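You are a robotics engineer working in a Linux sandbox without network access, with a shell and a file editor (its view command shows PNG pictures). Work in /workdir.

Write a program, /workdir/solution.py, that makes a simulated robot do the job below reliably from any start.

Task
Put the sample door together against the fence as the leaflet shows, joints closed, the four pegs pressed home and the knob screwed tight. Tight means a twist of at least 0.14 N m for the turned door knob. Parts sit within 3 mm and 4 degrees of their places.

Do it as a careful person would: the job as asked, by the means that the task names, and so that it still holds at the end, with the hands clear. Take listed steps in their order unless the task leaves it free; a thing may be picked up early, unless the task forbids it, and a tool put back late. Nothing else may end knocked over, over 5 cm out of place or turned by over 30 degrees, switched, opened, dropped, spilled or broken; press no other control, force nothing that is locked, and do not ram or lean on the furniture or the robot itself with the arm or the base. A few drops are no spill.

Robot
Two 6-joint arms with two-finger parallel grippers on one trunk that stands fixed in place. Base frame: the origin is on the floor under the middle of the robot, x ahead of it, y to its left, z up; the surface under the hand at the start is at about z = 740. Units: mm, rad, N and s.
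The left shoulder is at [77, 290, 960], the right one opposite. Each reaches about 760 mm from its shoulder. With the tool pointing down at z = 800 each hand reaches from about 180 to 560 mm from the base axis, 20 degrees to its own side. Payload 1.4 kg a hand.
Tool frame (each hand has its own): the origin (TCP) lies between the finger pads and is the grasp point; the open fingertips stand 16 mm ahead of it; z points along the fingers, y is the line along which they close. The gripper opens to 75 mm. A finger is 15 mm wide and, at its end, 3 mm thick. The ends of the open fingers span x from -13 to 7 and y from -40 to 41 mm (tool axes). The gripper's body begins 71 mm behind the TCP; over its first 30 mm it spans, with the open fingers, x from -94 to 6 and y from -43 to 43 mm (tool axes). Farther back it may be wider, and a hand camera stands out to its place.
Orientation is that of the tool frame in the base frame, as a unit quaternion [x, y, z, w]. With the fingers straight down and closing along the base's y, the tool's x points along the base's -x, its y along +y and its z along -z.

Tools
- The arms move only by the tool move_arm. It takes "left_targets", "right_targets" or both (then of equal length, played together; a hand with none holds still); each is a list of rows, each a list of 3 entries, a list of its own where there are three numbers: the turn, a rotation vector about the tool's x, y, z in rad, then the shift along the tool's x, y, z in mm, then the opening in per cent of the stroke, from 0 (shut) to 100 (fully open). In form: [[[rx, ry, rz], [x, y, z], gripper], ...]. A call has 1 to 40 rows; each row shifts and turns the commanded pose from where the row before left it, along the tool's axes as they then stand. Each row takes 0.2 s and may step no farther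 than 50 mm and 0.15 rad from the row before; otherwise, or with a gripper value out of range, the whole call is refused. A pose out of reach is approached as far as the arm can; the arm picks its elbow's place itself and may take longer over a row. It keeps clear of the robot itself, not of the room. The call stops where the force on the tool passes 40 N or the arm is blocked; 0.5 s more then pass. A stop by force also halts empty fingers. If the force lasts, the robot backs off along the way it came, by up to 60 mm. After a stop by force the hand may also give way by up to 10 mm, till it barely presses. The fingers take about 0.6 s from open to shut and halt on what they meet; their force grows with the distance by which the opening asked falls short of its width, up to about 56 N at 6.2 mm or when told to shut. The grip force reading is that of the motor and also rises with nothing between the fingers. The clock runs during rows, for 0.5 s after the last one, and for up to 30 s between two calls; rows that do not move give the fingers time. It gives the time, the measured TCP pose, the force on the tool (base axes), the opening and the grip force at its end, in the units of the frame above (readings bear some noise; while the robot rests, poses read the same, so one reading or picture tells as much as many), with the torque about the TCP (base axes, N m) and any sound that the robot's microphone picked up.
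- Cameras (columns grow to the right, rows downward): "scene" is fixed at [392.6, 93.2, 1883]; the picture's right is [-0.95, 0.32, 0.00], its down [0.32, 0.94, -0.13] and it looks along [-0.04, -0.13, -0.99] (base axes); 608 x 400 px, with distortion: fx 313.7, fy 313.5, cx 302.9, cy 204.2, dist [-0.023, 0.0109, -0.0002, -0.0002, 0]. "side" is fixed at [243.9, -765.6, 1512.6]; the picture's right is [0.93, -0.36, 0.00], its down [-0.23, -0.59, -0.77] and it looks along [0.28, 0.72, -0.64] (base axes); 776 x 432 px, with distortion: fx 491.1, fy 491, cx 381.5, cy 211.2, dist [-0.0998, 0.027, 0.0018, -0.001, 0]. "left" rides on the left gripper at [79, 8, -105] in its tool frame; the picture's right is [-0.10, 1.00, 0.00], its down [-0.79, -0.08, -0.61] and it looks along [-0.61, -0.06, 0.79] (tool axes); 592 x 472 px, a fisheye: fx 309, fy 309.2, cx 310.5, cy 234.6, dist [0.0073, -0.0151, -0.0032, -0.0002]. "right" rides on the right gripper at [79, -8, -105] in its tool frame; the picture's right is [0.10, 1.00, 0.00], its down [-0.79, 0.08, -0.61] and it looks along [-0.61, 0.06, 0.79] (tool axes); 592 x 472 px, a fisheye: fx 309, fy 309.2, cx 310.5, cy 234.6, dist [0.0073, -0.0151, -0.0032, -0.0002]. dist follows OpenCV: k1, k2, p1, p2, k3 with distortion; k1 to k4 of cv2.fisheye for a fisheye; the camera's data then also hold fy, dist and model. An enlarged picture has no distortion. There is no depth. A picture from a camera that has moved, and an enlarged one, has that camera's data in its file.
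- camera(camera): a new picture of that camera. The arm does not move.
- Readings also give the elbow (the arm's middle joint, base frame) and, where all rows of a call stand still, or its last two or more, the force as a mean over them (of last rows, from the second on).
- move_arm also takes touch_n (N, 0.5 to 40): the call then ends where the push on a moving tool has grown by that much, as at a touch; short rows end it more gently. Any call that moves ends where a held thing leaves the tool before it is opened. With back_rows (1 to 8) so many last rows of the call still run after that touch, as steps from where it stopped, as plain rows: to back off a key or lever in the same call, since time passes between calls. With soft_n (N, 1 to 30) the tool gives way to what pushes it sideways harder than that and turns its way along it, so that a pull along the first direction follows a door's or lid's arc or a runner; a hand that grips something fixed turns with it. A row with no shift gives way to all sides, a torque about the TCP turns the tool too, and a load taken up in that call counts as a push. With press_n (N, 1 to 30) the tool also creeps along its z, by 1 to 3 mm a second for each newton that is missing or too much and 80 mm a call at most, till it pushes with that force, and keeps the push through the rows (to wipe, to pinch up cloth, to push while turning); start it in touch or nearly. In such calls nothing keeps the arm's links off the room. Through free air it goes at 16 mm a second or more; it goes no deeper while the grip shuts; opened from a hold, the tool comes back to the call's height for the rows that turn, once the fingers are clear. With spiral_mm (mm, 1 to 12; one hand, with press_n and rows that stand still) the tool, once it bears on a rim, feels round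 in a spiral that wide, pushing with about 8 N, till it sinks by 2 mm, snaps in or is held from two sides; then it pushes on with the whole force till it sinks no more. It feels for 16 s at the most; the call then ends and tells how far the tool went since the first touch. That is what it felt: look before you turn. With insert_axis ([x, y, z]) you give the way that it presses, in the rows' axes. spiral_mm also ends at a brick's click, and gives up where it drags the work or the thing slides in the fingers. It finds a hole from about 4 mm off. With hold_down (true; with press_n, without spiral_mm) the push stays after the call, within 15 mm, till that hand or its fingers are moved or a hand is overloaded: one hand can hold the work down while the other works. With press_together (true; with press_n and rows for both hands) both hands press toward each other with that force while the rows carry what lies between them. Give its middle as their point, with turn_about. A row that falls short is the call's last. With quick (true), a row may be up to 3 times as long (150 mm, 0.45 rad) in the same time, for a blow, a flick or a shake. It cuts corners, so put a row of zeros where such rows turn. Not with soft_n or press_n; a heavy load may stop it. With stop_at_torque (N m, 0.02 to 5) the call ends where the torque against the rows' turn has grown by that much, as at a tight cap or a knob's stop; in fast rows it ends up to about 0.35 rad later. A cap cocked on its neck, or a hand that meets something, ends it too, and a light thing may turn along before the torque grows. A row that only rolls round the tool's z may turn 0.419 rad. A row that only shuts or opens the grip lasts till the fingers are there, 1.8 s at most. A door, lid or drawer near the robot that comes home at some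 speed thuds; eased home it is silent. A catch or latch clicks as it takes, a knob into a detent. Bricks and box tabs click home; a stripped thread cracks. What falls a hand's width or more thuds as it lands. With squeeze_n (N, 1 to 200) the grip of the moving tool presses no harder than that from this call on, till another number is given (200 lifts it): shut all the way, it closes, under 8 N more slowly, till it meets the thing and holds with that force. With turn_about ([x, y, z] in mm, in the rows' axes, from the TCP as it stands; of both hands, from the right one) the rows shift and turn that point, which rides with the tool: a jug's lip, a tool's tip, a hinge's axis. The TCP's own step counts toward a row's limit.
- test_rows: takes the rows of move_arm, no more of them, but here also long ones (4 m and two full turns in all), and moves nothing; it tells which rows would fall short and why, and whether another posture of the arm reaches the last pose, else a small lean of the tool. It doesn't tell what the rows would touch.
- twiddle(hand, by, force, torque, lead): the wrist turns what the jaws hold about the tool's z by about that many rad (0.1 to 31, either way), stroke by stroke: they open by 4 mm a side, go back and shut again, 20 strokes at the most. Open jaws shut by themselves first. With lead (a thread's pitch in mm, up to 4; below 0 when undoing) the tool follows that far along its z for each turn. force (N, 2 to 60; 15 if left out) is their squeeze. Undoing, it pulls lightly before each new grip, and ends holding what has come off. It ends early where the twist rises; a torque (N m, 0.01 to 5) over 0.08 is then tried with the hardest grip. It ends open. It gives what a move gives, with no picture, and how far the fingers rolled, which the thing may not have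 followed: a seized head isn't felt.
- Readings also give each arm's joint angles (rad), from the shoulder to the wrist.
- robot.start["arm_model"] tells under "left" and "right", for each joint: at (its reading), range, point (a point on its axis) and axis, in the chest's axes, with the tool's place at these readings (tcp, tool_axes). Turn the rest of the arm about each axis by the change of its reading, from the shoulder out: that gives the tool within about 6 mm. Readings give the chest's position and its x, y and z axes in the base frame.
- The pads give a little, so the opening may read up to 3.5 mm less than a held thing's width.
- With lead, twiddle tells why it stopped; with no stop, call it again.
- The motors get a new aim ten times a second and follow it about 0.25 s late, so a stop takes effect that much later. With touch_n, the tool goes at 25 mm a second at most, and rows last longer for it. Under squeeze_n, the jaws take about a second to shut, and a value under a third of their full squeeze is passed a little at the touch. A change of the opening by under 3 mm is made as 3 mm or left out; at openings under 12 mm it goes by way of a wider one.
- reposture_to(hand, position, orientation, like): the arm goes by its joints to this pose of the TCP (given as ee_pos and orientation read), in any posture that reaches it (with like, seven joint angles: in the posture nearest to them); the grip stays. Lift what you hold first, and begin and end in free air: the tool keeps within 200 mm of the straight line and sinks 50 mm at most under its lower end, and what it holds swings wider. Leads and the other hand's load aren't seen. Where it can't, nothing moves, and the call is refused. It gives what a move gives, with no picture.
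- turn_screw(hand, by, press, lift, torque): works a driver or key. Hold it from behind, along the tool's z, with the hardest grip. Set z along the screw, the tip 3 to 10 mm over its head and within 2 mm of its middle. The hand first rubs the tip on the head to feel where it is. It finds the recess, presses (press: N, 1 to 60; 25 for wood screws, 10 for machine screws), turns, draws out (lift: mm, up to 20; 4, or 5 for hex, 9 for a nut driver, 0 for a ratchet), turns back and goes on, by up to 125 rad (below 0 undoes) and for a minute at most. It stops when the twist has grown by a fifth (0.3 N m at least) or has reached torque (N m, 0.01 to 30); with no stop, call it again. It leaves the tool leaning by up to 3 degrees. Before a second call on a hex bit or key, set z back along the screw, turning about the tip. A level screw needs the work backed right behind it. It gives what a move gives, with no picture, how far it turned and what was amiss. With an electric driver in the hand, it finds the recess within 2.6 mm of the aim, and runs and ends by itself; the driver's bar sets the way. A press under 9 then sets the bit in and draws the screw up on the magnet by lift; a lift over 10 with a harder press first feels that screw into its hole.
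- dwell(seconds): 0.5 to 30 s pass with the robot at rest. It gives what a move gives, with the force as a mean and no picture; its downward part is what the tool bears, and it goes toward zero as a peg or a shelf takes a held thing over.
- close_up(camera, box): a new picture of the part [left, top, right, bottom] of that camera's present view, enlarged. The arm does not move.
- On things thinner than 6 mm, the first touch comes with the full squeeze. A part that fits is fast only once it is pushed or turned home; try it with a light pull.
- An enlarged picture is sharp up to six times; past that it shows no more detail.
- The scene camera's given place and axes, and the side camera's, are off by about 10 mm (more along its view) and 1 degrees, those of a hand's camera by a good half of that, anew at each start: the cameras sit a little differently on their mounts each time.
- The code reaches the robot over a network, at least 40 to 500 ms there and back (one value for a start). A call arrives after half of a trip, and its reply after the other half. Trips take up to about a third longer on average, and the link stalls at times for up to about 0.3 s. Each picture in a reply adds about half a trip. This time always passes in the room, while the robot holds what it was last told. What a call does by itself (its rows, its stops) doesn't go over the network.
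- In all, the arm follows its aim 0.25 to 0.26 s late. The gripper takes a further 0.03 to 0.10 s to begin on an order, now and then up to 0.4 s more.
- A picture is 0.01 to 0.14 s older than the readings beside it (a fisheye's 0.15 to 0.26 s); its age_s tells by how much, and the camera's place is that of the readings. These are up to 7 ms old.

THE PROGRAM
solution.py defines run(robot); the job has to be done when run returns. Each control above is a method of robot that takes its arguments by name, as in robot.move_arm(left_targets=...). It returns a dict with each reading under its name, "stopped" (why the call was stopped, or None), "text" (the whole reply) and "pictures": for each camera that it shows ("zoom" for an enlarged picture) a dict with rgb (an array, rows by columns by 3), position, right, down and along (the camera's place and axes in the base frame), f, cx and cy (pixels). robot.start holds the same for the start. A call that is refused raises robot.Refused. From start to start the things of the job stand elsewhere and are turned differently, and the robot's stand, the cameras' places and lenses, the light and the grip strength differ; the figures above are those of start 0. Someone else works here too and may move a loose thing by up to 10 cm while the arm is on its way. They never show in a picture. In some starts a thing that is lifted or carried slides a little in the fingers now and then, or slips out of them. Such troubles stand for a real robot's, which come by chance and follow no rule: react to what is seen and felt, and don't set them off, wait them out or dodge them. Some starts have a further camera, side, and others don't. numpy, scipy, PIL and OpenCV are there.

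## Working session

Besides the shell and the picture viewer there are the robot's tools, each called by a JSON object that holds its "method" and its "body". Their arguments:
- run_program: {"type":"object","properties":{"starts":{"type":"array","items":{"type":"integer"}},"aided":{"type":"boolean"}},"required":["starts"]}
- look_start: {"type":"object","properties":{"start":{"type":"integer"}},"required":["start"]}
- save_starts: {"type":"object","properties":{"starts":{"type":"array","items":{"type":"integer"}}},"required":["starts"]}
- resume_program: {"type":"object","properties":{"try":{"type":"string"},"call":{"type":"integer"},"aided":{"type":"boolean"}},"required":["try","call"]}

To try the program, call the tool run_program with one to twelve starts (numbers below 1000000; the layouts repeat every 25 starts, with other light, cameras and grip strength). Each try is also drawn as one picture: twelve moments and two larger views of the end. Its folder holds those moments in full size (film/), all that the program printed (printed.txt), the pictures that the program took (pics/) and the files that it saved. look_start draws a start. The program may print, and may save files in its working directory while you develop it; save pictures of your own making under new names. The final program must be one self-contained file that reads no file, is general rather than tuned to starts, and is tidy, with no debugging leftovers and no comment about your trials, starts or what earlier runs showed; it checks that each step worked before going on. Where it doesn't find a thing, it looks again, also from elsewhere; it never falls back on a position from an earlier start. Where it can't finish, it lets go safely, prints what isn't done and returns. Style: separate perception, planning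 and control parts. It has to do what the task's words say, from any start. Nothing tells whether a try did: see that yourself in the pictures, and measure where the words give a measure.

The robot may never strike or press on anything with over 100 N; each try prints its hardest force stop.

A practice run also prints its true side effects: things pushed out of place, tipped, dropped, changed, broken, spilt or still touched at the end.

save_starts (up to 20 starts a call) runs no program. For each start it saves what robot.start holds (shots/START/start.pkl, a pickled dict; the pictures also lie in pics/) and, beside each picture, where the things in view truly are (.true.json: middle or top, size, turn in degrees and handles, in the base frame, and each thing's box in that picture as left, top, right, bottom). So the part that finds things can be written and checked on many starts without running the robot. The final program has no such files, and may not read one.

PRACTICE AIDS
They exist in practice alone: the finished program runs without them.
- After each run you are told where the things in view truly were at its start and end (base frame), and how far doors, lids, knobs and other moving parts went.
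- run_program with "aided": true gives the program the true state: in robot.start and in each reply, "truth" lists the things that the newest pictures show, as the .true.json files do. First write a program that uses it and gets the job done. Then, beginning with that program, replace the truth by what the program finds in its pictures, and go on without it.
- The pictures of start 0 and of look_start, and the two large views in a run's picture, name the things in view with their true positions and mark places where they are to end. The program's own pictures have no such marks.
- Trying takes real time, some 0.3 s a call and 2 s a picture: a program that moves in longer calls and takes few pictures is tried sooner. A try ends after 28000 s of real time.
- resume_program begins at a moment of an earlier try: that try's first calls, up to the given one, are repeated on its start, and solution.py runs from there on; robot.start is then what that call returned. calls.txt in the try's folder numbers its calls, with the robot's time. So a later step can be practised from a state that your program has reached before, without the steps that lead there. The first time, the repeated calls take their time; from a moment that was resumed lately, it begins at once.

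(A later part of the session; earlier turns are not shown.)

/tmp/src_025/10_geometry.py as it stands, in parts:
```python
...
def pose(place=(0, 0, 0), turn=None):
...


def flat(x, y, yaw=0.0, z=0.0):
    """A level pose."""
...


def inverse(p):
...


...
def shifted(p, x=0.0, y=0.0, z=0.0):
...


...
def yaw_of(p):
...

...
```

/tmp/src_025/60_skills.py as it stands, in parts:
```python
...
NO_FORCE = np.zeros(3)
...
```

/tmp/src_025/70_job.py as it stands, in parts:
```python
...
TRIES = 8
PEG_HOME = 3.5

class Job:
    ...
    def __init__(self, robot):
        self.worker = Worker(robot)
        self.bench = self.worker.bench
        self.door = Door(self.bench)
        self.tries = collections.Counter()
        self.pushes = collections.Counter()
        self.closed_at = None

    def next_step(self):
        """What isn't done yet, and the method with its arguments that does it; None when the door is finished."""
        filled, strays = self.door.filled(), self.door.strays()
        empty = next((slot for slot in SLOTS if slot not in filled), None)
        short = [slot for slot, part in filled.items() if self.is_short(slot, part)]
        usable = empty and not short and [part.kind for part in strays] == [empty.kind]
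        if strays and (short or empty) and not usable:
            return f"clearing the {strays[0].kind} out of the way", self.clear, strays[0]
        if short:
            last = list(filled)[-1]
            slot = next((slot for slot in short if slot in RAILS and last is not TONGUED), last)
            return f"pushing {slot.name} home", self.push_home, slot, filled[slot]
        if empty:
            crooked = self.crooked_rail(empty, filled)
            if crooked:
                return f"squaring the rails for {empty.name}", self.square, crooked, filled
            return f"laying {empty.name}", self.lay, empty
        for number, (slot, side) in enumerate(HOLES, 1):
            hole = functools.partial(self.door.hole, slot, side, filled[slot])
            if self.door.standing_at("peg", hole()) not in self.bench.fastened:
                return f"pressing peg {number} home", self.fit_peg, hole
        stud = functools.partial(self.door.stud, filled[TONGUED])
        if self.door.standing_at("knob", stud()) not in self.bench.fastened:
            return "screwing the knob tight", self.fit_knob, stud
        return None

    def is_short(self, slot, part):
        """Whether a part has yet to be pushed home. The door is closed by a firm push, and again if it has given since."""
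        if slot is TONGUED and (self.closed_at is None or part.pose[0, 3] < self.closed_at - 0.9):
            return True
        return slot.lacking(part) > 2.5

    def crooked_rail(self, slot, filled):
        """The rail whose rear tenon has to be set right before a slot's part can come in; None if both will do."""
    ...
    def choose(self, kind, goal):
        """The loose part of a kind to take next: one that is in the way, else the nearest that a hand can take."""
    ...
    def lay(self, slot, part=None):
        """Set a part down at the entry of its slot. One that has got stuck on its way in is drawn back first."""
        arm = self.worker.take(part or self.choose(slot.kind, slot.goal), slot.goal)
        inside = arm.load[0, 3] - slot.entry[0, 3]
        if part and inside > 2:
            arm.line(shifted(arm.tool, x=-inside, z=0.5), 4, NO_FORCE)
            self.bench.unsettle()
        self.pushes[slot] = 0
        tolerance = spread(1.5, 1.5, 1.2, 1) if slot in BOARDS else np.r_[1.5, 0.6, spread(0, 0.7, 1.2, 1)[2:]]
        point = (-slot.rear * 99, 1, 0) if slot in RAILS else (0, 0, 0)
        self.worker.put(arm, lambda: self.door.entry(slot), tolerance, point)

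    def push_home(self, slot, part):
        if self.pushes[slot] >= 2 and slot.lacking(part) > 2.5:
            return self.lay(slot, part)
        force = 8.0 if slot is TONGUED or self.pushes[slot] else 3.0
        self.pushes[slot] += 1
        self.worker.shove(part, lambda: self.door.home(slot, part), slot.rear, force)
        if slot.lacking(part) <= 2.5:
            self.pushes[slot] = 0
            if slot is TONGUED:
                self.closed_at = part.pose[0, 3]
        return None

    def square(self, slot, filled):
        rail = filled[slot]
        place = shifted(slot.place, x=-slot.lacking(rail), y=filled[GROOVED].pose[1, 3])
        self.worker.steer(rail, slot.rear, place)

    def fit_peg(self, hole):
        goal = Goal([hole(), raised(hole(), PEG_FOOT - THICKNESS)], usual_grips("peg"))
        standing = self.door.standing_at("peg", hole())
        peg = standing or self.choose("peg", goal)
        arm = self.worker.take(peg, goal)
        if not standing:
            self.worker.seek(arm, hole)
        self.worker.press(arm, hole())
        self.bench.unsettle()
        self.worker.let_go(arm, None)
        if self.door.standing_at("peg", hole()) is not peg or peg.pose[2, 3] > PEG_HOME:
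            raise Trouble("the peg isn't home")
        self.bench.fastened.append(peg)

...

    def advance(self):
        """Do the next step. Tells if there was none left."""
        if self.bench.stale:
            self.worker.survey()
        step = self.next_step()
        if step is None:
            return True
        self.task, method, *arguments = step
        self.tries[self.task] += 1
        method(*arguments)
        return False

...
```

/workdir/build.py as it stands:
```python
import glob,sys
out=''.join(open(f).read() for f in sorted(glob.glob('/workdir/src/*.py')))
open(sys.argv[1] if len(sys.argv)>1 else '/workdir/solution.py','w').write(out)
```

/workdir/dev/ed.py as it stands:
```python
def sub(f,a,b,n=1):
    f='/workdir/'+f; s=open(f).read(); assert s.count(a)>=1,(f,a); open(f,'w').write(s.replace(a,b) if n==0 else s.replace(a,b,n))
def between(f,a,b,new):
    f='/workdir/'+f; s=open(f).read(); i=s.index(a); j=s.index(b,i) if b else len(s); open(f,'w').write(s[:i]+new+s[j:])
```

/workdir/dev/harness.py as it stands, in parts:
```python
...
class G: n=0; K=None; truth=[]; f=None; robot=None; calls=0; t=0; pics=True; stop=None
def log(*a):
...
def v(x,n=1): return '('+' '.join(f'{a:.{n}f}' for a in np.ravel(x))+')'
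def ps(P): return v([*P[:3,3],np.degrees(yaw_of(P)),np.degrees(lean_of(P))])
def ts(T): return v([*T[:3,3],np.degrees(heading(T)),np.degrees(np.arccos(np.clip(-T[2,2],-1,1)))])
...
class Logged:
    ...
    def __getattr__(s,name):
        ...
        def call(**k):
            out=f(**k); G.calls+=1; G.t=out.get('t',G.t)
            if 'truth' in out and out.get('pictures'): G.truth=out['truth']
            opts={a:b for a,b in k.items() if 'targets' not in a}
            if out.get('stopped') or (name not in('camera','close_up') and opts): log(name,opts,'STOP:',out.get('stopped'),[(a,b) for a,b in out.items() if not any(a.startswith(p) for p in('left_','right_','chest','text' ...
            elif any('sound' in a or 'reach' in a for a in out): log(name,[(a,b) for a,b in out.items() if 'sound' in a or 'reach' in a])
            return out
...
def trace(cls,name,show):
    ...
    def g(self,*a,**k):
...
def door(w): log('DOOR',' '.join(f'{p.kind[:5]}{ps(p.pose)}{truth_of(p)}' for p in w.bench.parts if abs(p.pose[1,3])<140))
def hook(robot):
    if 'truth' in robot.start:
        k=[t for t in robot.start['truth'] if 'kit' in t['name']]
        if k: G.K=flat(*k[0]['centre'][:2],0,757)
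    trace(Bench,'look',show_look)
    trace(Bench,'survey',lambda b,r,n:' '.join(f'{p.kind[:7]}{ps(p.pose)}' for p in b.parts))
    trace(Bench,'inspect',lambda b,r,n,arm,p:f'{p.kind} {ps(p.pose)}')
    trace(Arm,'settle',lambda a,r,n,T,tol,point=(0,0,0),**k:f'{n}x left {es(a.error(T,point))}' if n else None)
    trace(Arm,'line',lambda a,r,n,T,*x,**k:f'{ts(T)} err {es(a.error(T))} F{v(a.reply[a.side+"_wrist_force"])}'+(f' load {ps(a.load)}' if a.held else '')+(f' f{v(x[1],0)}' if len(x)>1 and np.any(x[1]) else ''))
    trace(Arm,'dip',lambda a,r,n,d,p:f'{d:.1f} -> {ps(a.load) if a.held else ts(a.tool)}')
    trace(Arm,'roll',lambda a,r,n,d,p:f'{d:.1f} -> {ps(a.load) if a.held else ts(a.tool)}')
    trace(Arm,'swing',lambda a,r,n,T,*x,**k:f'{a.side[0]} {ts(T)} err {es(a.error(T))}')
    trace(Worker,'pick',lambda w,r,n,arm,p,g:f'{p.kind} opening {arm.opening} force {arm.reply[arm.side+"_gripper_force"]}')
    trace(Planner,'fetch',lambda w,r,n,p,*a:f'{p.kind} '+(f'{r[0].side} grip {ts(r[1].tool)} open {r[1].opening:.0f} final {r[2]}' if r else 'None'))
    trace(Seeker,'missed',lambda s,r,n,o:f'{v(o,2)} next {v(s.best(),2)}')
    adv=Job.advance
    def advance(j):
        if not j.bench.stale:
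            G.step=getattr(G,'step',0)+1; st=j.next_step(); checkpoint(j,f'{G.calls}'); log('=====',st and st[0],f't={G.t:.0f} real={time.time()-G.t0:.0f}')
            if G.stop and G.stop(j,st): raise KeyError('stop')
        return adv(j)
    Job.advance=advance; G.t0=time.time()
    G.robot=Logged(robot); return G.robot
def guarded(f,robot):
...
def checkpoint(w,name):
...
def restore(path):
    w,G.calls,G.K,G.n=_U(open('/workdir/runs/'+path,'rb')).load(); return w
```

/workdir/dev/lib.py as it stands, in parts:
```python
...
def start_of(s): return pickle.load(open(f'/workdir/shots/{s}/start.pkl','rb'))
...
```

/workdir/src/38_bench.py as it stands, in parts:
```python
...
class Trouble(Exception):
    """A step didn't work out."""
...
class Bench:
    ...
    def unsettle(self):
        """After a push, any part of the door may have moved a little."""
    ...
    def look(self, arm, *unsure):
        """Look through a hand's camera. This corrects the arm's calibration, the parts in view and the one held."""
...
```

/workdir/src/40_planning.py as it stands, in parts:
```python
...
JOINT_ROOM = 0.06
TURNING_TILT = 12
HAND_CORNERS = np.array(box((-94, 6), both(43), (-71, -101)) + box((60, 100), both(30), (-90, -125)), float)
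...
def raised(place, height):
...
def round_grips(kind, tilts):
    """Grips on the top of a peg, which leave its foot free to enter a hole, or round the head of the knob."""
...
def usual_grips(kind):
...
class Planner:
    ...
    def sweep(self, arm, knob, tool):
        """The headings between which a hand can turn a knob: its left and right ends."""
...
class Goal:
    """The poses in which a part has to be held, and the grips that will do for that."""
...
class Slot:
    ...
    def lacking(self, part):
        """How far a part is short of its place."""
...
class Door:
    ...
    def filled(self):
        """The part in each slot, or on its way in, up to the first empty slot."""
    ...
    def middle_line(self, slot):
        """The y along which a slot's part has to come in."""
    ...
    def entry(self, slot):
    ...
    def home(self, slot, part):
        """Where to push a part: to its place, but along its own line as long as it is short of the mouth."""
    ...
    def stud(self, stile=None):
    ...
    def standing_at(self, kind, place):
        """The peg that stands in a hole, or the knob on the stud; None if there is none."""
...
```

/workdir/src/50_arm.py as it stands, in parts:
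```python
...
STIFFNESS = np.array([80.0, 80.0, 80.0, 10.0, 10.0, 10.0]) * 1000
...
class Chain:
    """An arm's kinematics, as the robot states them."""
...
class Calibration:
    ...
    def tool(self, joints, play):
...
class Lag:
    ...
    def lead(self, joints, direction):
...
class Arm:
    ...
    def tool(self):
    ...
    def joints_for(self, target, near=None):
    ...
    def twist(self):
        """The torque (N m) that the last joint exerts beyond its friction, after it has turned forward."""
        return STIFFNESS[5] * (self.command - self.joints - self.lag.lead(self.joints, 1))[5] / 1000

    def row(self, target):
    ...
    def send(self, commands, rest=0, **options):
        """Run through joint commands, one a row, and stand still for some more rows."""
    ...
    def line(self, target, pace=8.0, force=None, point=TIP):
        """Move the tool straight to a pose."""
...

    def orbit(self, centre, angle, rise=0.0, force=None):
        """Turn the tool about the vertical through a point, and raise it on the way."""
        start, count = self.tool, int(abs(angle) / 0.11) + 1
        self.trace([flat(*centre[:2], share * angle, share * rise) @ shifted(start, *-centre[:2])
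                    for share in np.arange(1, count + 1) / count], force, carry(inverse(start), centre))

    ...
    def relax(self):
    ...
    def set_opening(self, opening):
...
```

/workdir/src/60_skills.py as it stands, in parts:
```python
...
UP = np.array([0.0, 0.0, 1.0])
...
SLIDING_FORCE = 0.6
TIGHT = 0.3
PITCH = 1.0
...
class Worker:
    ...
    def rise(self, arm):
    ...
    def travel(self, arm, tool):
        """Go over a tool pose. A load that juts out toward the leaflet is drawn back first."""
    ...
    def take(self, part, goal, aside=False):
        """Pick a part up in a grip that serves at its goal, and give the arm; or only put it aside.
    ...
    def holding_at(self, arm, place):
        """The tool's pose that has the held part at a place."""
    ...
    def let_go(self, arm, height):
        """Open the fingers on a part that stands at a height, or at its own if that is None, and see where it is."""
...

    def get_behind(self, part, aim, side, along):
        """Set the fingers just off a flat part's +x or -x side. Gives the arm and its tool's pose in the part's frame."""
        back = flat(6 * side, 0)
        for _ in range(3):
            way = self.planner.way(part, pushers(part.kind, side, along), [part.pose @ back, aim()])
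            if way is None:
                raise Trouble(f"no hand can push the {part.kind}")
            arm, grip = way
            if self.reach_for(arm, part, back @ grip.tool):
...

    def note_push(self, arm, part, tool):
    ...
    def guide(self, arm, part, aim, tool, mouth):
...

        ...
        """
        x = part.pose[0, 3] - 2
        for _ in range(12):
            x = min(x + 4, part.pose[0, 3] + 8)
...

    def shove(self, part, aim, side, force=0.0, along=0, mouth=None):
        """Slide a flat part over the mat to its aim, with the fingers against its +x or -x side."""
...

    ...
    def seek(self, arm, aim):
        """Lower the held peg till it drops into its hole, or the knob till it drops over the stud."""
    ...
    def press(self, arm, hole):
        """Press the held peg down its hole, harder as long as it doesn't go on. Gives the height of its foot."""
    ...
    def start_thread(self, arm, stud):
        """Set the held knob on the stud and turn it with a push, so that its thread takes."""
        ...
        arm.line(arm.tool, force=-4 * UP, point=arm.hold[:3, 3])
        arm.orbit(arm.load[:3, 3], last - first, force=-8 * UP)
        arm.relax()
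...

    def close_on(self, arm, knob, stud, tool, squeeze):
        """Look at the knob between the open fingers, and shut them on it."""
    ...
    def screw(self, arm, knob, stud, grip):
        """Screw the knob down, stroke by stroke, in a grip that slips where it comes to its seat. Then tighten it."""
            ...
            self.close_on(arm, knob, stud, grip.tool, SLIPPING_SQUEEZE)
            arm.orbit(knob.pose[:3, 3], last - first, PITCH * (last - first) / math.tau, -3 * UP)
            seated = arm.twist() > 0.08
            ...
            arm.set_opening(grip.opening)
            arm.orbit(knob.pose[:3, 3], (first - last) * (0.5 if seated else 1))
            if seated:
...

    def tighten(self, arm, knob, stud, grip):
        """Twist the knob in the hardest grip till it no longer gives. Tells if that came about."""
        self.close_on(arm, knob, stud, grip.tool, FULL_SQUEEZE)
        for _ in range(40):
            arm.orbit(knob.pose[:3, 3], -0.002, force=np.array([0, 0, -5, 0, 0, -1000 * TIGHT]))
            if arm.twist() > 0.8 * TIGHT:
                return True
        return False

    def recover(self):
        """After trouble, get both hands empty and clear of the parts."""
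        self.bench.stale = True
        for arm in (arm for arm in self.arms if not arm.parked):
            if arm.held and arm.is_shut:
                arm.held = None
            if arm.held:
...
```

```bash
cd /workdir && python3 - <<'E'
import sys; sys.path.insert(0,'dev')
from ed import *
S='src/60_skills.py'
between(S,'        x = part.pose[0, 3] - 2\n','    def shove(','''        x, y = part.pose[:2, 3]
        for _ in range(12):
            x = min(x + 4, part.pose[0, 3] + 8)
            y += np.clip(aim()[1, 3] - part.pose[1, 3], -3, 3)
            arm.line(flat(x, y) @ tool, 3, np.array([SLIDING_FORCE, 0, 0]))
            before = part.pose
            self.note_push(arm, part, tool)
            part.pose = flat(max(before[0, 3], part.pose[0, 3]), before[1, 3])
            self.bench.look(arm, part)
            square = abs(yaw_of(part.pose)) < 0.025
            if part.pose[0, 3] > mouth + (6 if square else 0):
                break
        return shifted(tool, y=y - part.pose[1, 3]), square

''')
sub(S,'''        self.close_on(arm, knob, stud, grip.tool, FULL_SQUEEZE)
        for _ in range(40):
            arm.orbit(knob.pose[:3, 3], -0.002, force=np.array([0, 0, -5, 0, 0, -1000 * TIGHT]))
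            if arm.twist() > 0.8 * TIGHT:
                return True
        return False
''','''        self.close_on(arm, knob, stud, grip.tool, FULL_SQUEEZE)
        for _ in range(40):
            arm.orbit(knob.pose[:3, 3], -0.002, force=np.array([0, 0, -5, 0, 0, -1000 * TIGHT]))
            tight = arm.twist() > 0.8 * TIGHT
            if tight:
                break
        arm.relax()
        arm.set_opening(grip.opening)
        self.bench.unsettle()
        self.rise(arm)
        self.bench.look(arm, knob)
        return tight
''')
J='src/70_job.py'
sub(J,'PEG_HOME = 3.5','PEG_SEAT = 3.0')
sub(J,"        self.closed_at = None\n","        self.closed_at = None\n        self.tight = False\n")
between(J,'        if short:\n','    def is_short(','''        upcoming = TONGUED if TONGUED in filled and filled[TONGUED].pose[0, 3] < TONGUED.mouth - 10 else empty
        crooked = set(short) <= {upcoming} and self.crooked_rail(upcoming, filled)
        if crooked:
            return f"squaring the rails for {upcoming.name}", self.square, crooked, filled
        if short:
            last = list(filled)[-1]
            slot = next((slot for slot in short if slot in RAILS and last is not TONGUED), last)
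            return f"pushing {slot.name} home", self.push_home, slot, filled[slot]
        if empty:
            return f"laying {empty.name}", self.lay, empty
        for number, (slot, side) in enumerate(HOLES, 1):
            hole = functools.partial(self.door.hole, slot, side, filled[slot])
            if self.door.standing_at("peg", hole()) not in self.bench.built_in:
                return f"pressing peg {number} home", self.fit_peg, hole, filled[slot]
        if not self.tight:
            return "screwing the knob tight", self.fit_knob, functools.partial(self.door.stud, filled[TONGUED])
        return None

''')
between(J,'        inside = arm.load[0, 3]','        self.pushes[slot] = 0\n        tolerance','''        if part and arm.load[0, 3] > slot.entry[0, 3] + 2:
            self.worker.withdraw(arm, slot.entry[0, 3])
''')
between(J,'    def push_home(','    def square(','''    def push_home(self, slot, part):
        """Push a part home, more firmly the second time. If it stays short after that, lay it anew."""
        tries = self.pushes[slot]
        self.pushes[slot] += 1
        if tries >= (4 if slot is TONGUED else 2) and slot.lacking(part) > 2.5 and not self.door.pegged:
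            self.lay(slot, part)
        elif slot is TONGUED:
            self.close(part)
        else:
            self.worker.shove(part, lambda: self.door.home(slot, part), slot.rear, 8.0 if tries else 3.0)
        if slot.lacking(part) <= 2.5:
            self.pushes[slot] = 0
            if slot in BOARDS:
                stile = self.door.filled()[GROOVED]
                self.bench.tie(part, stile, stile.pose @ inverse(GROOVED.place) @ slot.place)

    def close(self, stile):
        """Push the tongued stile over the tenons. If one end hangs back, that end is pushed level first."""
        x, yaw = stile.pose[0, 3], yaw_of(stile.pose)
        if abs(yaw) > 0.02 and TONGUED.mouth - 3 < x < TONGUED.place[0, 3] - 4:
            aim = flat(x + HOLE_Y * abs(yaw) + 2, 3 * self.door.middle_line(TONGUED) - 2 * stile.pose[1, 3])
            self.worker.shove(stile, lambda: aim, TONGUED.rear, 4.0, along=math.copysign(80, yaw))
            return
        self.worker.shove(stile, lambda: self.door.home(TONGUED, stile), TONGUED.rear, 8.0,
                          mouth=TONGUED.mouth if x < TONGUED.mouth + 4 else None)
        if TONGUED.lacking(stile) <= 2.5:
            self.closed_at = stile.pose[0, 3]

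''')
between(J,'    def fit_peg(','    def advance(','''    def fit_peg(self, hole, stile):
        goal = Goal([hole(), raised(hole(), PEG_SEAT - THICKNESS)], usual_grips("peg"))
        standing = self.door.standing_at("peg", hole())
        peg = standing or self.choose("peg", goal)
        arm = self.worker.take(peg, goal)
        if not standing:
            self.worker.seek(arm, hole)
        height = self.worker.press(arm, hole())
        self.door.pegged = self.door.filled()
        self.bench.built_in.update(self.door.pegged.values())
        self.worker.let_go(arm, None)
        if height > PEG_SEAT + 1.8:
            raise Trouble("the peg isn't home")
        self.bench.tie(peg, stile, raised(hole(), PEG_SEAT - THICKNESS))

    def fit_knob(self, stud):
        goal = Goal([raised(stud(), -8)], round_grips("knob", (TURNING_TILT,)))
        knob = self.door.standing_at("knob", stud())
        if knob is None:
            knob = self.choose("knob", goal)
            self.worker.start_thread(self.worker.take(knob, goal), stud)
        self.bench.built_in.add(knob)
        grip = goal.grips[0]
        arm = max(self.worker.arms, key=lambda arm: np.subtract(*self.worker.planner.sweep(arm, knob.pose, grip.tool))
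                  - 0.8 * arm.parked)
        self.worker.screw(arm, knob, stud, grip)
        self.tight = self.worker.tighten(arm, knob, stud, grip) and knob.pose[2, 3] < THICKNESS + 2

''')
sub(S,'''    def get_behind(''','''    def withdraw(self, arm, x):
        """Draw the held part back out of the frame, turning it straight about the end that is least far in."""
        load = arm.load
        yaw = round(yaw_of(load) / math.pi) * math.pi
        behind = load[0, 3] - abs(math.sin(yaw_of(load))) * arm.held.shape.high[1]
        for place in (behind, min(x, behind)):
            arm.line(self.holding_at(arm, flat(place, load[1, 3], yaw, load[2, 3] + 0.5)), 3, NO_FORCE)
        self.bench.unsettle()

    def get_behind(''')
H='dev/harness.py'
sub(H,'''trace(Arm,'roll',lambda a,r,n,d,p:f'{d:.1f} -> {ps(a.load) if a.held else ts(a.tool)}')''','''trace(Arm,'orbit',lambda a,r,n,c,ang,*x,**k:f'{np.degrees(ang):.0f} -> {ts(a.tool)} twist {a.twist():.2f} M{v(a.reply[a.side+"_torque"],2)} F{v(a.reply[a.side+"_wrist_force"])} w{a.opening} g{a.reply[a.side+"_gripper_force"]}'+(f' load {ps(a.load)}' if a.held else ''))''')
sub(H,"if out.get('stopped') or (name not in('camera','close_up') and opts):","opts.pop('squeeze_n',0)\n            if out.get('stopped') or (name not in('camera','close_up') and opts):")
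sub(H,"any('sound' in a or 'reach' in a for a in out): log(name,[(a,b) for a,b in out.items() if 'sound' in a or 'reach' in a])","any('heard' in a or 'sound' in a or 'reach' in a for a in out): log(name,[(a,b) for a,b in out.items() if 'heard' in a or 'sound' in a or 'reach' in a])")
sub(H,'''.load(); return w''','''.load()
    b=w.bench
    if not hasattr(b,'ties'):
        b.ties={}; b.built_in=set(); w.door.pegged=None; w.tight=False; f=w.door.filled()
        for sl in BOARDS:
            if sl in f and sl.lacking(f[sl])<3: b.tie(f[sl],f[GROOVED],f[GROOVED].pose@inverse(GROOVED.place)@sl.place)
        for sl,sd in HOLES if b.fastened else ():
            h=w.door.hole(sl,sd,f[sl]); p=w.door.standing_at('peg',h)
            if p in b.fastened: b.tie(p,f[sl],raised(h,-15)); w.door.pegged=f; b.built_in.update(f.values())
    return w''')
E
python3 - <<'E'
import sys; sys.path.insert(0,'/workdir/dev')
from harness import *
st=start_of(9); c=Chain(st,'left'); print(c.axes[5]@c.tool[:3,:3])
j=restore('025_start9/cp_655.pkl'); print(j.next_step()[0], len(j.bench.ties))
f=j.door.filled(); stud=j.door.stud(f[TONGUED]); g=round_grips('knob',(12,))[0]; print(ts(g.tool))
for a in j.worker.arms:
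    fi,la=j.worker.planner.sweep(a,raised(stud,-8),g.tool); print(np.degrees([fi,la]))
    q=np.array([a.joints_for(flat(*stud[:2,3],y,21)@g.tool) for y in np.linspace(fi,la,7)]); print(np.degrees(q))
E
```

```text
[-0.  0. -1.]
screwing the knob tight 8
(-1.6 0.0 27.8 -0.0 12.0)
[  69.16 -150.84]
[[  39.45   63.11   46.92   73.83   99.77  110.16]
 [  39.49   61.32   50.37   64.53   99.9    72.87]
 [  39.86   60.02   53.09   57.03   95.52   36.42]
 [  40.41   59.49   54.22   54.11   88.48    0.92]
 [  40.94   59.76   53.57   56.69   81.4   -34.65]
 [  41.24   60.88   51.19   64.04   76.96  -71.32]
 [  41.19   62.66   47.76   73.39   77.05 -108.9 ]]
[150.27 -69.73]
[[  37.1    52.95   66.44   66.14   81.24 -111.05]
 [  37.16   51.91   68.35   57.66   80.68  -73.5 ]
 [  36.79   51.2    69.9    50.54   84.69  -36.81]
 [  36.15   50.96   70.5    47.55   91.53   -1.27]
 [  35.47   51.15   70.07   49.61   98.6    34.05]
 [  35.02   51.78   68.67   56.08  103.3    70.33]
 [  34.98   52.78   66.78   64.54  103.69  107.61]]
```

```bash
cd /workdir && python3 - <<'E'
import sys; sys.path.insert(0,'dev')
from ed import *
sub('src/50_arm.py','''        """The torque (N m) that the last joint exerts beyond its friction, after it has turned forward."""
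        return STIFFNESS[5] * (self.command - self.joints - self.lag.lead(self.joints, 1))[5] / 1000
''','''        """The torque (N m) that the last joint exerts beyond its friction, after a clockwise turn."""
        way = np.sign(self.chain.axes[5] @ self.chain.tool[:3, 2])
        return way * STIFFNESS[5] * (self.command - self.joints - self.lag.lead(self.joints, way))[5] / 1000
''')
E
python3 - <<'E'
import sys; sys.path.insert(0,'/workdir/dev')
from harness import *
j=restore('025_start9/cp_655.pkl')
f=j.door.filled(); stud=j.door.stud(f[TONGUED])
for t in (0,8,9,10,11,12):
    g=round_grips('knob',(t,))[0]; a=j.worker.arms[1]
    fi,la=j.worker.planner.sweep(a,raised(stud,-8),g.tool)
    q=np.array([a.joints_for(flat(*stud[:2,3],y,21)@g.tool) for y in np.linspace(fi,la,15)]); print(t,np.degrees(np.ptp(q,axis=0)),np.degrees(q[:,2].min()))
E
```

```text
0 [ 11.01  19.15  36.66  17.95   0.48 214.48] 39.21656108740562
8 [  5.18   4.24   7.8    7.11  15.79 215.38] 62.13042835234055
9 [  4.44   2.64   4.76  10.    17.78 216.18] 64.33263338999524
10 [  3.71   1.08   1.79  12.87  19.76 217.  ] 66.44774799393169
11 [  2.97   0.51   1.17  15.73  21.74 217.82] 67.33653393119624
12 [  2.24   1.99   4.06  18.59  23.72 218.66] 66.4445777795491
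```

```bash
cd /workdir && sed -i 's/TURNING_TILT = 12/TURNING_TILT = 11/' src/40_planning.py && cat > solution.py <<'E'
import sys; sys.path.insert(0,'/workdir/dev')
from harness import *
def main(robot):
    j=restore('025_start9/cp_655.pkl')
    j.advance(); checkpoint(j,f'{G.calls}'); print('tight',j.tight)
def run(robot): guarded(main,robot)
E
```

```text
(no output)
```

{"method": "resume_program", "body": {"try": "025_start9", "call": 655, "aided": true}}

```text
start 9: the program ran to its end; ended at 1065 s after 2 calls; force stops 0; side effects: none; picture: runs/027_start9/film.png
truly, at the start (base frame, mm): tongued stile middle [394.0, -325.0, 771.0], turned 90.0 degrees; tenoned rail middle [550.0, -235.0, 766.0], turned -90.0 degrees; tenoned rail middle [550.0, -310.0, 766.0], turned -90.0 degrees; tongued board middle [400.0, 275.0, 766.0], turned -90.0 degrees; tongued board middle [474.0, 275.0, 766.0], turned -90.0 degrees; tongued board middle [560.0, 277.0, 766.0], turned 95.0 degrees; tongued board middle [622.0, 275.0, 766.0], turned -90.0 degrees; walnut peg middle [515.0, -405.0, 776.0], turned 0.0 degrees; walnut peg middle [553.0, -405.0, 776.0], turned 0.0 degrees; walnut peg middle [591.0, -405.0, 776.0], turned 0.0 degrees; walnut peg middle [629.0, -405.0, 776.0], turned 0.0 degrees; turned door knob middle [457.0, -381.0, 771.0], turned 119.0 degrees; sample door kit board middle [510.0, -30.0, 755.0], turned -90.0 degrees
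truly, at the end (base frame, mm): tongued stile middle [443.0, -29.0, 771.0], turned 90.0 degrees; tenoned rail middle [531.0, 81.0, 766.0], turned 90.0 degrees; tenoned rail middle [531.0, -141.0, 766.0], turned -90.0 degrees; tongued board middle [588.0, -30.0, 766.0], turned -90.0 degrees; tongued board middle [552.0, -29.0, 766.0], turned -90.0 degrees; tongued board middle [516.0, -30.0, 766.0], turned -90.0 degrees; tongued board middle [480.0, -30.0, 766.0], turned -90.0 degrees; walnut peg middle [616.0, -140.0, 778.0], turned 27.0 degrees; walnut peg middle [617.0, 80.0, 777.0], turned 59.0 degrees; walnut peg middle [446.0, -139.0, 777.0], turned 34.0 degrees; walnut peg middle [446.0, 80.0, 778.0], turned 59.0 degrees; turned door knob middle [457.0, -381.0, 771.0], turned 119.0 degrees; sample door kit board middle [510.0, -30.0, 755.0], turned -90.0 degrees; grooved stile middle [623.0, -30.0, 766.0], turned -90.0 degrees
, line 146, in take
    if self.reach_for(arm, part, grip.tool):
       ~~~~~~~~~~~~~~^^^^^^^^^^^^^^^^^^^^^^
  File "/workdir/src/60_skills.py", line 110, in reach_for
    self.bench.inspect(arm, part)
    ~~~~~~~~~~~~~~~~~~^^^^^^^^^^^
  File "/workdir/dev/harness.py", line 37, in g
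    try: r=f(self,*a,**k)
           ~^^^^^^^^^^^^^
  File "/workdir/src/38_bench.py", line 192, in inspect
    view, _ = self.look(arm, part)
              ~~~~~~~~~^^^^^^^^^^^
  File "/workdir/dev/harness.py", line 39, in g
    s=show(self,r,G.calls-n,*a,**k)
  File "/workdir/dev/harness.py", line 49, in show_look
    low=[f'{p.kind[:5]}{v(p.pose[:2,3],0)}{fit.shares[p]:.2f}/{fit.counts[p]}' for p in b.parts if fit.counts[p]>100 and fit.shares[p]<.4]
                                                                                                   ~~~~~~~~~~^^^
KeyError: <lib.Body object at 0x7f91620efdf0>

real 7 s, cpu 2 s, looks 177
```

```bash
cd /workdir && sed -i 's/if fit.counts\[p\]>100 and/if fit.counts.get(p,0)>100 and/' dev/harness.py && grep -n 'TURNING_TILT =' src/40_planning.py && cat solution.py && ls runs | tail -3 && python3 build.py /tmp/built.py && python3 -m pyflakes /tmp/built.py 2>&1 | head
```

```text
12:TURNING_TILT = 11
import sys; sys.path.insert(0,'/workdir/dev')
from harness import *
def main(robot):
    j=restore('025_start9/cp_655.pkl')
    j.advance(); checkpoint(j,f'{G.calls}'); print('tight',j.tight)
def run(robot): guarded(main,robot)
025_start9
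026_start11
027_start9
python3.13: No module named pyflakes
```

{"method": "resume_program", "body": {"try": "025_start9", "call": 655, "aided": true}}

```text
start 9: the program ran to its end; ended at 1192 s after 87 calls; force stops 0; side effects: none; picture: runs/028_start9/film.png
truly, at the start (base frame, mm): tongued stile middle [394.0, -325.0, 771.0], turned 90.0 degrees; tenoned rail middle [550.0, -235.0, 766.0], turned -90.0 degrees; tenoned rail middle [550.0, -310.0, 766.0], turned -90.0 degrees; tongued board middle [400.0, 275.0, 766.0], turned -90.0 degrees; tongued board middle [474.0, 275.0, 766.0], turned -90.0 degrees; tongued board middle [560.0, 277.0, 766.0], turned 95.0 degrees; tongued board middle [622.0, 275.0, 766.0], turned -90.0 degrees; walnut peg middle [515.0, -405.0, 776.0], turned 0.0 degrees; walnut peg middle [553.0, -405.0, 776.0], turned 0.0 degrees; walnut peg middle [591.0, -405.0, 776.0], turned 0.0 degrees; walnut peg middle [629.0, -405.0, 776.0], turned 0.0 degrees; turned door knob middle [457.0, -381.0, 771.0], turned 119.0 degrees; sample door kit board middle [510.0, -30.0, 755.0], turned -90.0 degrees
truly, at the end (base frame, mm): tongued stile middle [441.0, -28.0, 771.0], turned 90.0 degrees; tenoned rail middle [531.0, 82.0, 766.0], turned 90.0 degrees; tenoned rail middle [530.0, -140.0, 766.0], turned -91.0 degrees; tongued board middle [588.0, -30.0, 766.0], turned -90.0 degrees; tongued board middle [552.0, -29.0, 766.0], turned -90.0 degrees; tongued board middle [516.0, -29.0, 766.0], turned -90.0 degrees; tongued board middle [480.0, -29.0, 766.0], turned -90.0 degrees; walnut peg middle [616.0, 80.0, 777.0], turned 59.0 degrees; walnut peg middle [444.0, -138.0, 777.0], turned 34.0 degrees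; walnut peg middle [445.0, 82.0, 778.0], turned 44.0 degrees; turned door knob middle [439.0, -28.0, 793.0], turned 166.0 degrees; sample door kit board middle [510.0, -30.0, 755.0], turned -90.0 degrees; grooved stile middle [622.0, -30.0, 766.0], turned -90.0 degrees; sample door leaflet middle [808.0, -30.0, 873.0], turned -92.0 degrees
tight False
real 324 s, cpu 8 s, looks 190
```

```bash
cd /workdir; cut -c1-250 runs/028_start9/log.txt | grep -v 'swing\|inspect'
```

```text
[655] DOOR groov(113.3 0.2 0.1 0.0 0.0)T? rail(20.2 -110.5 -0.0 -0.2 0.0)T? rail(21.0 111.6 -0.0 180.0 0.1)T? board(76.3 0.2 0.1 0.0 0.0)T? board(40.3 0.2 0.1 0.0 0.0)T? board(4.3 0.2 0.1 0.0 0.0)T? board(-31.7 0.2 0.0 0.0 0.0)T? tongu(-70.3 0.9 0.0 
[655] ===== screwing the knob tight t=0 real=0
[655] fetch knob right grip (-1.4 0.0 27.9 -0.0 11.0) open 47 final True
[657] look #177 r (-54.3 -349.6 68.6 -11.1 11.1) sh 0.83/517 d(0.1 -0.4 0.3 -0.1 -0.0 -0.0) n1 | knob (-53.0 -351.4 0.0 0.0 0.0) 0.88/60 T(0.0 0.4 -0.0 -151.0 0.0)
[659] line (-54.4 -351.2 49.9 -11.3 11.0) err (-0.7 -0.2 -0.3 0.1 0.2 -0.2) F(0.7 0.4 1.2)
[660] look #178 r (-54.4 -351.3 50.1 -11.2 11.1) sh 0.77/378 d(-0.6 -0.3 -0.1 -0.0 0.1 -0.0) n1 | knob (-53.0 -351.4 0.0 0.0 0.0) 0.79/61 T(0.0 0.4 -0.0 -151.0 0.0)
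[661] line (-54.4 -351.1 27.9 -11.3 11.0) err (-0.3 0.3 -0.2 -0.0 0.2 0.0) F(0.5 0.5 1.0)
[663] look #179 r (-53.9 -351.0 28.2 -11.3 11.2) sh 0.75/237 d(-0.1 0.5 0.2 0.1 0.0 0.0) n1 | knob (-53.2 -350.7 0.2 -11.3 0.1) 0.70/56 T(0.2 -0.3 -0.2 -151.0 0.0)
[663] pick knob opening 29.6 force 60.0
[664] line (-53.9 -351.0 48.2 -11.3 11.2) err (1.0 0.1 0.8 0.1 0.1 -0.1) F(0.1 0.2 -1.5) load (-54.1 -350.8 19.4 -126.2 0.2)
[665] line (-54.9 -351.1 80.1 -11.2 11.4) err (-1.0 0.5 -0.6 0.0 0.2 0.1) F(0.0 0.5 -1.7) load (-53.0 -351.3 52.7 -126.3 0.3)
[667] look #180 r (-66.2 0.3 81.1 149.5 11.3) sh 0.79/630 d(0.5 2.0 -0.7 0.2 -0.3 -0.0) n1 | knob (-66.8 0.6 53.2 34.5 0.8) 0.71/55 T(0.9 -0.4 0.8 10.0 1.0)
[668] line (-69.5 0.9 62.5 150.3 11.1) err (-1.2 0.3 -0.3 -0.2 0.4 -0.1) F(0.6 0.3 1.4) load (-69.0 0.6 34.8 35.3 0.4)
[669] look #181 r (-69.3 0.2 62.5 150.4 10.9) sh 0.96/544 d(-0.9 -0.5 -0.2 -0.2 0.1 0.0) n1 | knob (-69.9 0.1 34.6 35.3 0.2) 0.67/55 T(0.9 -0.1 0.4 10.0 0.0)
[671] settle 2x left (0.4 0.3 1.3 -0.4 0.2 -2.7)
[672] look #182 r (-69.0 1.6 58.6 153.2 11.0) sh 0.96/556 d(-0.1 0.2 -0.6 -0.1 -0.0 0.1) n1 | knob (-69.6 1.6 30.7 38.0 0.4) 0.71/55 T(0.7 -0.5 0.3 13.0 0.0)
[674] settle 2x left (0.3 0.1 0.9 -0.4 0.3 -2.7)
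[675] look #183 r (-68.7 1.8 59.9 153.1 10.9) sh 0.96/557 d(0.2 0.2 0.4 0.0 -0.1 -0.0) n1 | knob (-69.2 1.9 32.0 38.0 0.5) 0.72/57 T(1.3 0.2 1.0 13.0 1.0)
[676] dip 7.0 -> (-71.4 0.2 25.4 38.0 0.5)
[677] look #184 r (-70.3 0.6 53.5 153.1 11.3) sh 0.97/540 d(0.2 0.2 0.1 0.0 -0.1 -0.0) n1 | knob (-71.2 0.4 25.5 37.9 0.4) 0.72/57 T(1.1 -0.5 0.5 13.0 0.0)
[678] line (-70.3 0.6 53.5 153.1 11.3) err (-1.4 -1.0 -0.0 -0.3 0.3 0.0) F(0.4 -0.5 1.1) load (-69.6 1.6 25.5 37.9 0.0)
[679] orbit -220 -> (-73.1 3.3 49.4 -65.9 10.8) twist 0.13 M(0.20 -0.19 0.06) F(-3.5 -3.5 6.0) w29.6 g60.0 load (-73.1 2.8 21.4 179.0 1.1)
[681] look #185 r (-71.3 1.3 50.6 -66.6 10.8) sh 0.83/465 d(0.7 -1.6 0.5 -0.0 0.0 -0.4) n1 | knob (-71.0 0.9 22.7 178.2 0.9) 0.66/56 T(0.8 0.0 0.3 154.0 1.0)
[683] line (-71.3 1.3 81.7 -66.6 10.8) err (-1.3 1.0 -0.2 0.1 -0.1 0.0) F(0.7 0.5 -0.7)
[684] look #186 r (-70.0 2.0 82.5 -66.6 10.7) sh 0.87/671 d(-0.0 1.7 0.7 0.2 -0.1 0.1) n1 | knob (-71.2 0.9 22.8 178.2 0.0) 0.90/60 T(0.2 0.1 -0.8 154.0 0.0)
[688] look #187 r (-67.5 -1.0 83.6 149.6 10.9) sh 0.87/832 d(0.2 1.3 -0.1 0.0 -0.2 0.0) n1
[689] line (-69.9 0.1 50.7 150.3 11.0) err (-0.6 -0.6 -0.7 0.1 0.2 -0.1) F(1.3 -0.2 1.3)
[690] look #188 r (-70.0 0.1 51.0 150.4 10.9) sh 0.97/580 d(-0.7 -0.6 -0.4 -0.1 0.2 -0.1) n1 | knob (-71.1 0.9 22.3 0.0 0.0) 0.74/62 T(0.1 0.1 -0.3 154.0 0.0)
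[692] orbit -220 -> (-74.9 5.5 47.7 -67.7 11.1) twist 0.17 M(-0.01 -0.02 0.03) F(-2.6 -1.9 3.0) w30.2 g10.5
[695] orbit 110 -> (-72.3 -7.2 47.7 41.1 11.0) twist -0.34 M(-0.02 -0.03 -0.03) F(-2.7 -1.6 0.2) w47.2 g0.1
[696] look #189 r (-71.7 -7.4 48.8 40.9 11.1) sh 0.94/848 d(0.6 -0.2 1.1 0.0 -0.1 -0.1) n1 | knob (-71.9 1.1 21.9 -0.0 0.0) 0.70/63 T(0.9 -0.1 0.1 -64.0 0.0)
[697] settle 1x left (0.8 0.3 0.6 -0.1 0.8 -1.4)
[699] orbit -0 -> (-71.7 1.1 49.2 41.2 11.9) twist 0.12 M(0.14 -0.04 0.09) F(-4.7 -4.4 5.1) w29.4 g60.1
[700] orbit -0 -> (-71.8 1.5 49.6 40.2 12.0) twist 0.15 M(0.03 -0.03 0.03) F(-2.8 -2.6 3.6) w29.4 g60.1
[701] orbit -0 -> (-71.9 1.6 49.4 38.9 11.9) twist 0.10 M(0.03 -0.03 0.03) F(-2.6 -1.8 1.6) w29.4 g59.3
[702] orbit -0 -> (-72.0 1.6 49.4 37.8 11.9) twist 0.14 M(0.05 0.00 0.12) F(-2.3 -2.3 1.9) w29.4 g60.1
[703] orbit -0 -> (-72.4 1.6 49.4 36.6 11.9) twist 0.13 M(0.03 -0.03 0.08) F(-2.8 -2.4 1.2) w29.4 g59.9
[704] orbit -0 -> (-72.8 1.8 49.0 35.5 11.7) twist 0.14 M(0.00 -0.04 0.10) F(-3.6 -3.3 5.0) w29.4 g59.9
[705] orbit -0 -> (-72.8 1.9 48.9 34.3 11.7) twist 0.11 M(0.02 -0.07 0.07) F(-3.9 -2.9 6.0) w29.4 g60.3
[706] orbit -0 -> (-72.8 2.1 48.9 33.4 11.8) twist 0.18 M(0.01 -0.03 0.06) F(-3.7 -2.1 4.8) w29.4 g60.3
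[707] orbit -0 -> (-72.9 1.9 48.9 32.3 11.7) twist 0.15 M(0.02 -0.05 0.05) F(-4.4 -2.6 5.4) w29.4 g59.7
[708] orbit -0 -> (-72.8 2.0 48.7 31.3 11.7) twist 0.15 M(0.01 -0.04 0.06) F(-2.8 -3.2 4.8) w29.4 g60.1
[709] orbit -0 -> (-72.9 2.0 48.6 30.2 11.7) twist 0.15 M(0.02 -0.05 0.09) F(-3.2 -2.6 5.1) w29.4 g59.7
[710] orbit -0 -> (-72.6 1.8 48.8 29.3 11.7) twist 0.19 M(0.03 -0.10 0.08) F(-3.8 -2.7 4.9) w29.4 g60.1
[711] orbit -0 -> (-72.6 1.8 48.7 28.3 11.6) twist 0.16 M(0.00 -0.09 0.11) F(-4.4 -2.5 4.7) w29.4 g60.0
[712] orbit -0 -> (-72.6 2.0 48.7 27.2 11.5) twist 0.15 M(0.05 -0.12 0.08) F(-4.3 -3.2 4.8) w29.4 g59.6
[713] orbit -0 -> (-72.8 1.9 48.6 26.2 11.4) twist 0.16 M(-0.03 -0.11 0.10) F(-4.3 -2.8 4.9) w29.4 g59.9
[714] orbit -0 -> (-72.4 1.9 48.7 25.4 11.4) twist 0.19 M(-0.01 -0.14 0.05) F(-3.5 -2.5 6.0) w29.4 g59.9
[715] orbit -0 -> (-72.6 2.0 48.6 24.3 11.3) twist 0.15 M(-0.04 -0.10 0.06) F(-4.0 -2.5 5.2) w29.4 g59.8
[716] orbit -0 -> (-72.6 2.0 48.6 23.3 11.3) twist 0.16 M(0.01 -0.09 0.08) F(-3.9 -1.3 5.6) w29.4 g60.5
[717] orbit -0 -> (-72.7 2.0 48.7 22.3 11.2) twist 0.17 M(-0.06 -0.11 0.08) F(-5.6 -3.0 5.8) w29.4 g60.4
[718] orbit -0 -> (-72.6 2.0 48.5 21.4 11.2) twist 0.18 M(0.00 -0.08 0.08) F(-2.8 -2.8 5.5) w29.4 g59.6
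[719] orbit -0 -> (-72.4 1.9 48.5 20.4 10.9) twist 0.17 M(0.02 -0.16 0.08) F(-3.7 -2.3 5.2) w29.4 g60.3
[720] orbit -0 -> (-72.4 2.0 48.9 19.3 10.9) twist 0.14 M(-0.02 -0.07 0.07) F(-3.0 -2.9 1.6) w29.4 g59.7
[721] orbit -0 -> (-72.5 2.2 49.1 18.2 10.9) twist 0.15 M(0.04 -0.06 0.05) F(-2.3 -3.4 1.0) w29.4 g60.1
[722] orbit -0 -> (-72.3 2.1 49.0 17.2 11.0) twist 0.15 M(0.01 -0.10 0.05) F(-2.0 -1.3 1.4) w29.4 g60.5
[723] orbit -0 -> (-72.5 2.1 49.0 16.1 10.9) twist 0.15 M(-0.06 -0.05 0.07) F(-1.8 0.0 2.1) w29.4 g59.9
[724] orbit -0 -> (-72.5 2.2 48.9 14.9 10.9) twist 0.12 M(-0.02 -0.10 0.07) F(-1.0 0.4 1.9) w29.4 g60.4
[725] orbit -0 -> (-72.5 2.3 48.8 14.0 10.9) twist 0.18 M(-0.01 -0.08 0.11) F(-1.6 -0.4 3.3) w29.4 g60.4
[726] orbit -0 -> (-72.5 2.1 48.9 13.0 10.9) twist 0.17 M(0.01 -0.09 0.07) F(-0.8 -0.9 1.9) w29.4 g60.2
[727] orbit -0 -> (-72.4 2.1 49.0 12.3 10.9) twist 0.20 M(-0.10 -0.04 0.08) F(-1.5 -0.8 2.7) w29.4 g59.6
[728] orbit -0 -> (-72.4 2.3 48.9 11.3 11.0) twist 0.15 M(-0.09 -0.06 0.08) F(-1.5 -1.3 2.1) w29.4 g59.6
[729] orbit -0 -> (-72.4 2.2 48.9 10.4 11.0) twist 0.18 M(0.01 -0.01 0.07) F(-0.6 -0.6 3.2) w29.4 g60.0
[730] orbit -0 -> (-72.4 2.2 48.9 9.5 10.9) twist 0.18 M(-0.08 0.00 0.09) F(-1.3 -0.4 2.1) w29.4 g60.2
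[731] orbit -0 -> (-72.4 2.2 48.9 8.6 10.9) twist 0.17 M(-0.02 -0.04 0.06) F(-0.3 -0.5 2.7) w29.4 g60.2
[732] orbit -0 -> (-72.4 2.4 48.8 7.7 10.9) twist 0.19 M(-0.11 -0.07 0.07) F(-1.1 -1.0 3.1) w29.4 g59.9
[733] orbit -0 -> (-72.4 2.2 48.8 6.9 10.9) twist 0.19 M(-0.10 0.00 0.07) F(-2.3 -0.9 2.5) w29.4 g59.9
[734] orbit -0 -> (-72.4 2.2 48.9 6.0 10.9) twist 0.17 M(0.02 -0.01 0.09) F(-0.7 -0.1 3.2) w29.4 g59.8
[735] orbit -0 -> (-72.5 2.4 48.9 5.1 10.9) twist 0.19 M(-0.10 -0.01 0.06) F(-1.1 -0.3 2.3) w29.4 g59.9
[736] orbit -0 -> (-72.5 2.4 48.8 4.1 10.9) twist 0.15 M(-0.10 -0.02 0.08) F(-1.3 0.0 2.3) w29.4 g60.7
[737] orbit -0 -> (-72.5 2.4 48.9 3.2 10.9) twist 0.16 M(-0.06 -0.04 0.07) F(-2.0 -1.5 3.3) w29.4 g60.1
[738] orbit -0 -> (-72.3 2.5 49.0 2.2 10.9) twist 0.17 M(-0.05 -0.05 0.07) F(-2.3 -2.5 2.3) w29.4 g59.9
[741] line (-72.6 2.7 80.9 2.3 10.9) err (0.0 0.2 1.2 0.1 -0.2 -0.1) F(-0.6 -0.7 -1.4)
[742] look #190 r (-72.0 1.4 79.9 2.4 10.7) sh 0.85/953 d(0.6 -1.1 0.3 -0.1 -0.1 -0.0) n1 | knob (-71.9 1.8 22.0 -0.0 0.0) 0.71/63 T(0.9 0.2 0.0 -104.0 0.0)
[742] DOOR groov(112.8 0.2 0.1 0.3 0.0)T(-0.8 -0.2 -0.1 0.0 0.0) rail(20.1 -110.6 -0.1 -0.4 0.0)T(-0.1 0.6 0.1 -1.0 0.0) rail(20.6 112.3 -0.0 179.5 0.0)T(0.4 -0.3 0.0 -180.0 0.0) board(75.8 0.1 0.1 0.3 0.0)T(-0.3 -0.1 -0.1 0.0 0.0) board(39.8 -0.1 0.
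```

```bash
cd /workdir && head -3 runs/028_start9/calls.txt; tail -2 runs/028_start9/calls.txt; python3 - <<'E'
import sys; sys.path.insert(0,'dev')
from ed import *
sub('src/50_arm.py','''    def orbit(self, centre, angle, rise=0.0, force=None):
        """Turn the tool about the vertical through a point, and raise it on the way."""
        start, count = self.tool, int(abs(angle) / 0.11) + 1
''','''    def orbit(self, start, centre, angle, rise=0.0, force=None):
        """From a pose, turn the tool about the vertical through a point and raise it on the way."""
        count = int(abs(angle) / 0.125) + 1
''')
S='src/60_skills.py'
sub(S,'arm.orbit(arm.load[:3, 3], last','arm.orbit(arm.tool, arm.load[:3, 3], last')
sub(S,'arm.orbit(knob.pose[:3, 3], last','arm.orbit(arm.tool, knob.pose[:3, 3], last')
sub(S,'arm.orbit(knob.pose[:3, 3], -0.002','arm.orbit(arm.tool, knob.pose[:3, 3], -0.002')
sub(S,'arm.orbit(knob.pose[:3, 3], (first','arm.orbit(flat(*knob.pose[:2, 3], last, knob.pose[2, 3]) @ grip.tool, knob.pose[:3, 3], (first')
sub('dev/harness.py',"lambda a,r,n,c,ang,*x,**k:f'{np.degrees(ang):.0f} -> {ts(a.tool)} twist {a.twist():.2f}","lambda a,r,n,s0,c,ang,*x,**k:f'{np.degrees(ang):.0f} -> {ts(a.tool)} lag{v(np.degrees(a.command-a.joints-a.lag.lead(a.joints,0)))} tw {a.twist():.2f}")
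E
cat > solution.py <<'E'
import sys; sys.path.insert(0,'/workdir/dev')
from harness import *
def M(arm): return arm.reply[arm.side+'_torque'][2]
def main(robot):
    j=restore('025_start9/cp_655.pkl'); w=j.worker; b=j.bench
    stud=functools.partial(j.door.stud,j.door.filled()[TONGUED])
    goal = Goal([raised(stud(), -8)], round_grips("knob", (TURNING_TILT,))); knob=j.choose('knob',goal)
    arm=w.take(knob,goal); w.start_thread(arm,stud); b.built_in.add(knob); grip=goal.grips[0]
    log('friction',v(np.degrees(arm.lag.lead(arm.joints,1)-arm.lag.lead(arm.joints,0)),2))
    first, last = w.planner.sweep(arm, knob.pose, grip.tool)
    target = flat(*knob.pose[:2, 3], first, knob.pose[2, 3]) @ grip.tool
    w.travel(arm, target); arm.set_opening(grip.opening); b.look(arm); arm.line(target, pace=5)
    for k in range(14):
        w.close_on(arm, knob, stud, grip.tool, 6)
        arm.orbit(arm.tool, knob.pose[:3, 3], last - first, PITCH * (last - first) / math.tau, -3*(k%2) * UP)
        arm.send([],4); m=M(arm); log('still M',m)
        if k<3: b.look(arm,knob)
        seated=m>0.1 or knob.pose[2,3]<18.2
        arm.relax(); arm.set_opening(grip.opening)
        arm.orbit(flat(*knob.pose[:2, 3], last, knob.pose[2, 3]) @ grip.tool, knob.pose[:3, 3], (first - last) * (0.5 if seated else 1))
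        if seated: break
    checkpoint(j,f'{G.calls}')
    w.close_on(arm, knob, stud, grip.tool, 200)
    for T in (0,.1,.2,.3,.3,.3,.4,.4,.5,.5,.6,.6,.8,.8,1,1,1.3,1.3,1.6,1.6):
        arm.orbit(arm.tool, knob.pose[:3, 3], -0.002, force=np.array([0, 0, -5, 0, 0, -1000 * T])); arm.send([],4); log('T',T,'M',M(arm))
        if T in(.4,.8,1.3): b.look(arm,knob)
    arm.relax(); arm.set_opening(47); w.rise(arm); b.look(arm,knob); door(j)
def run(robot): guarded(main,robot)
E
```

```text
1 5.0 s move_arm
2 8.9 s move_arm
3 9.0 s camera
741 1191.7 s move_arm
742 1191.9 s camera
```

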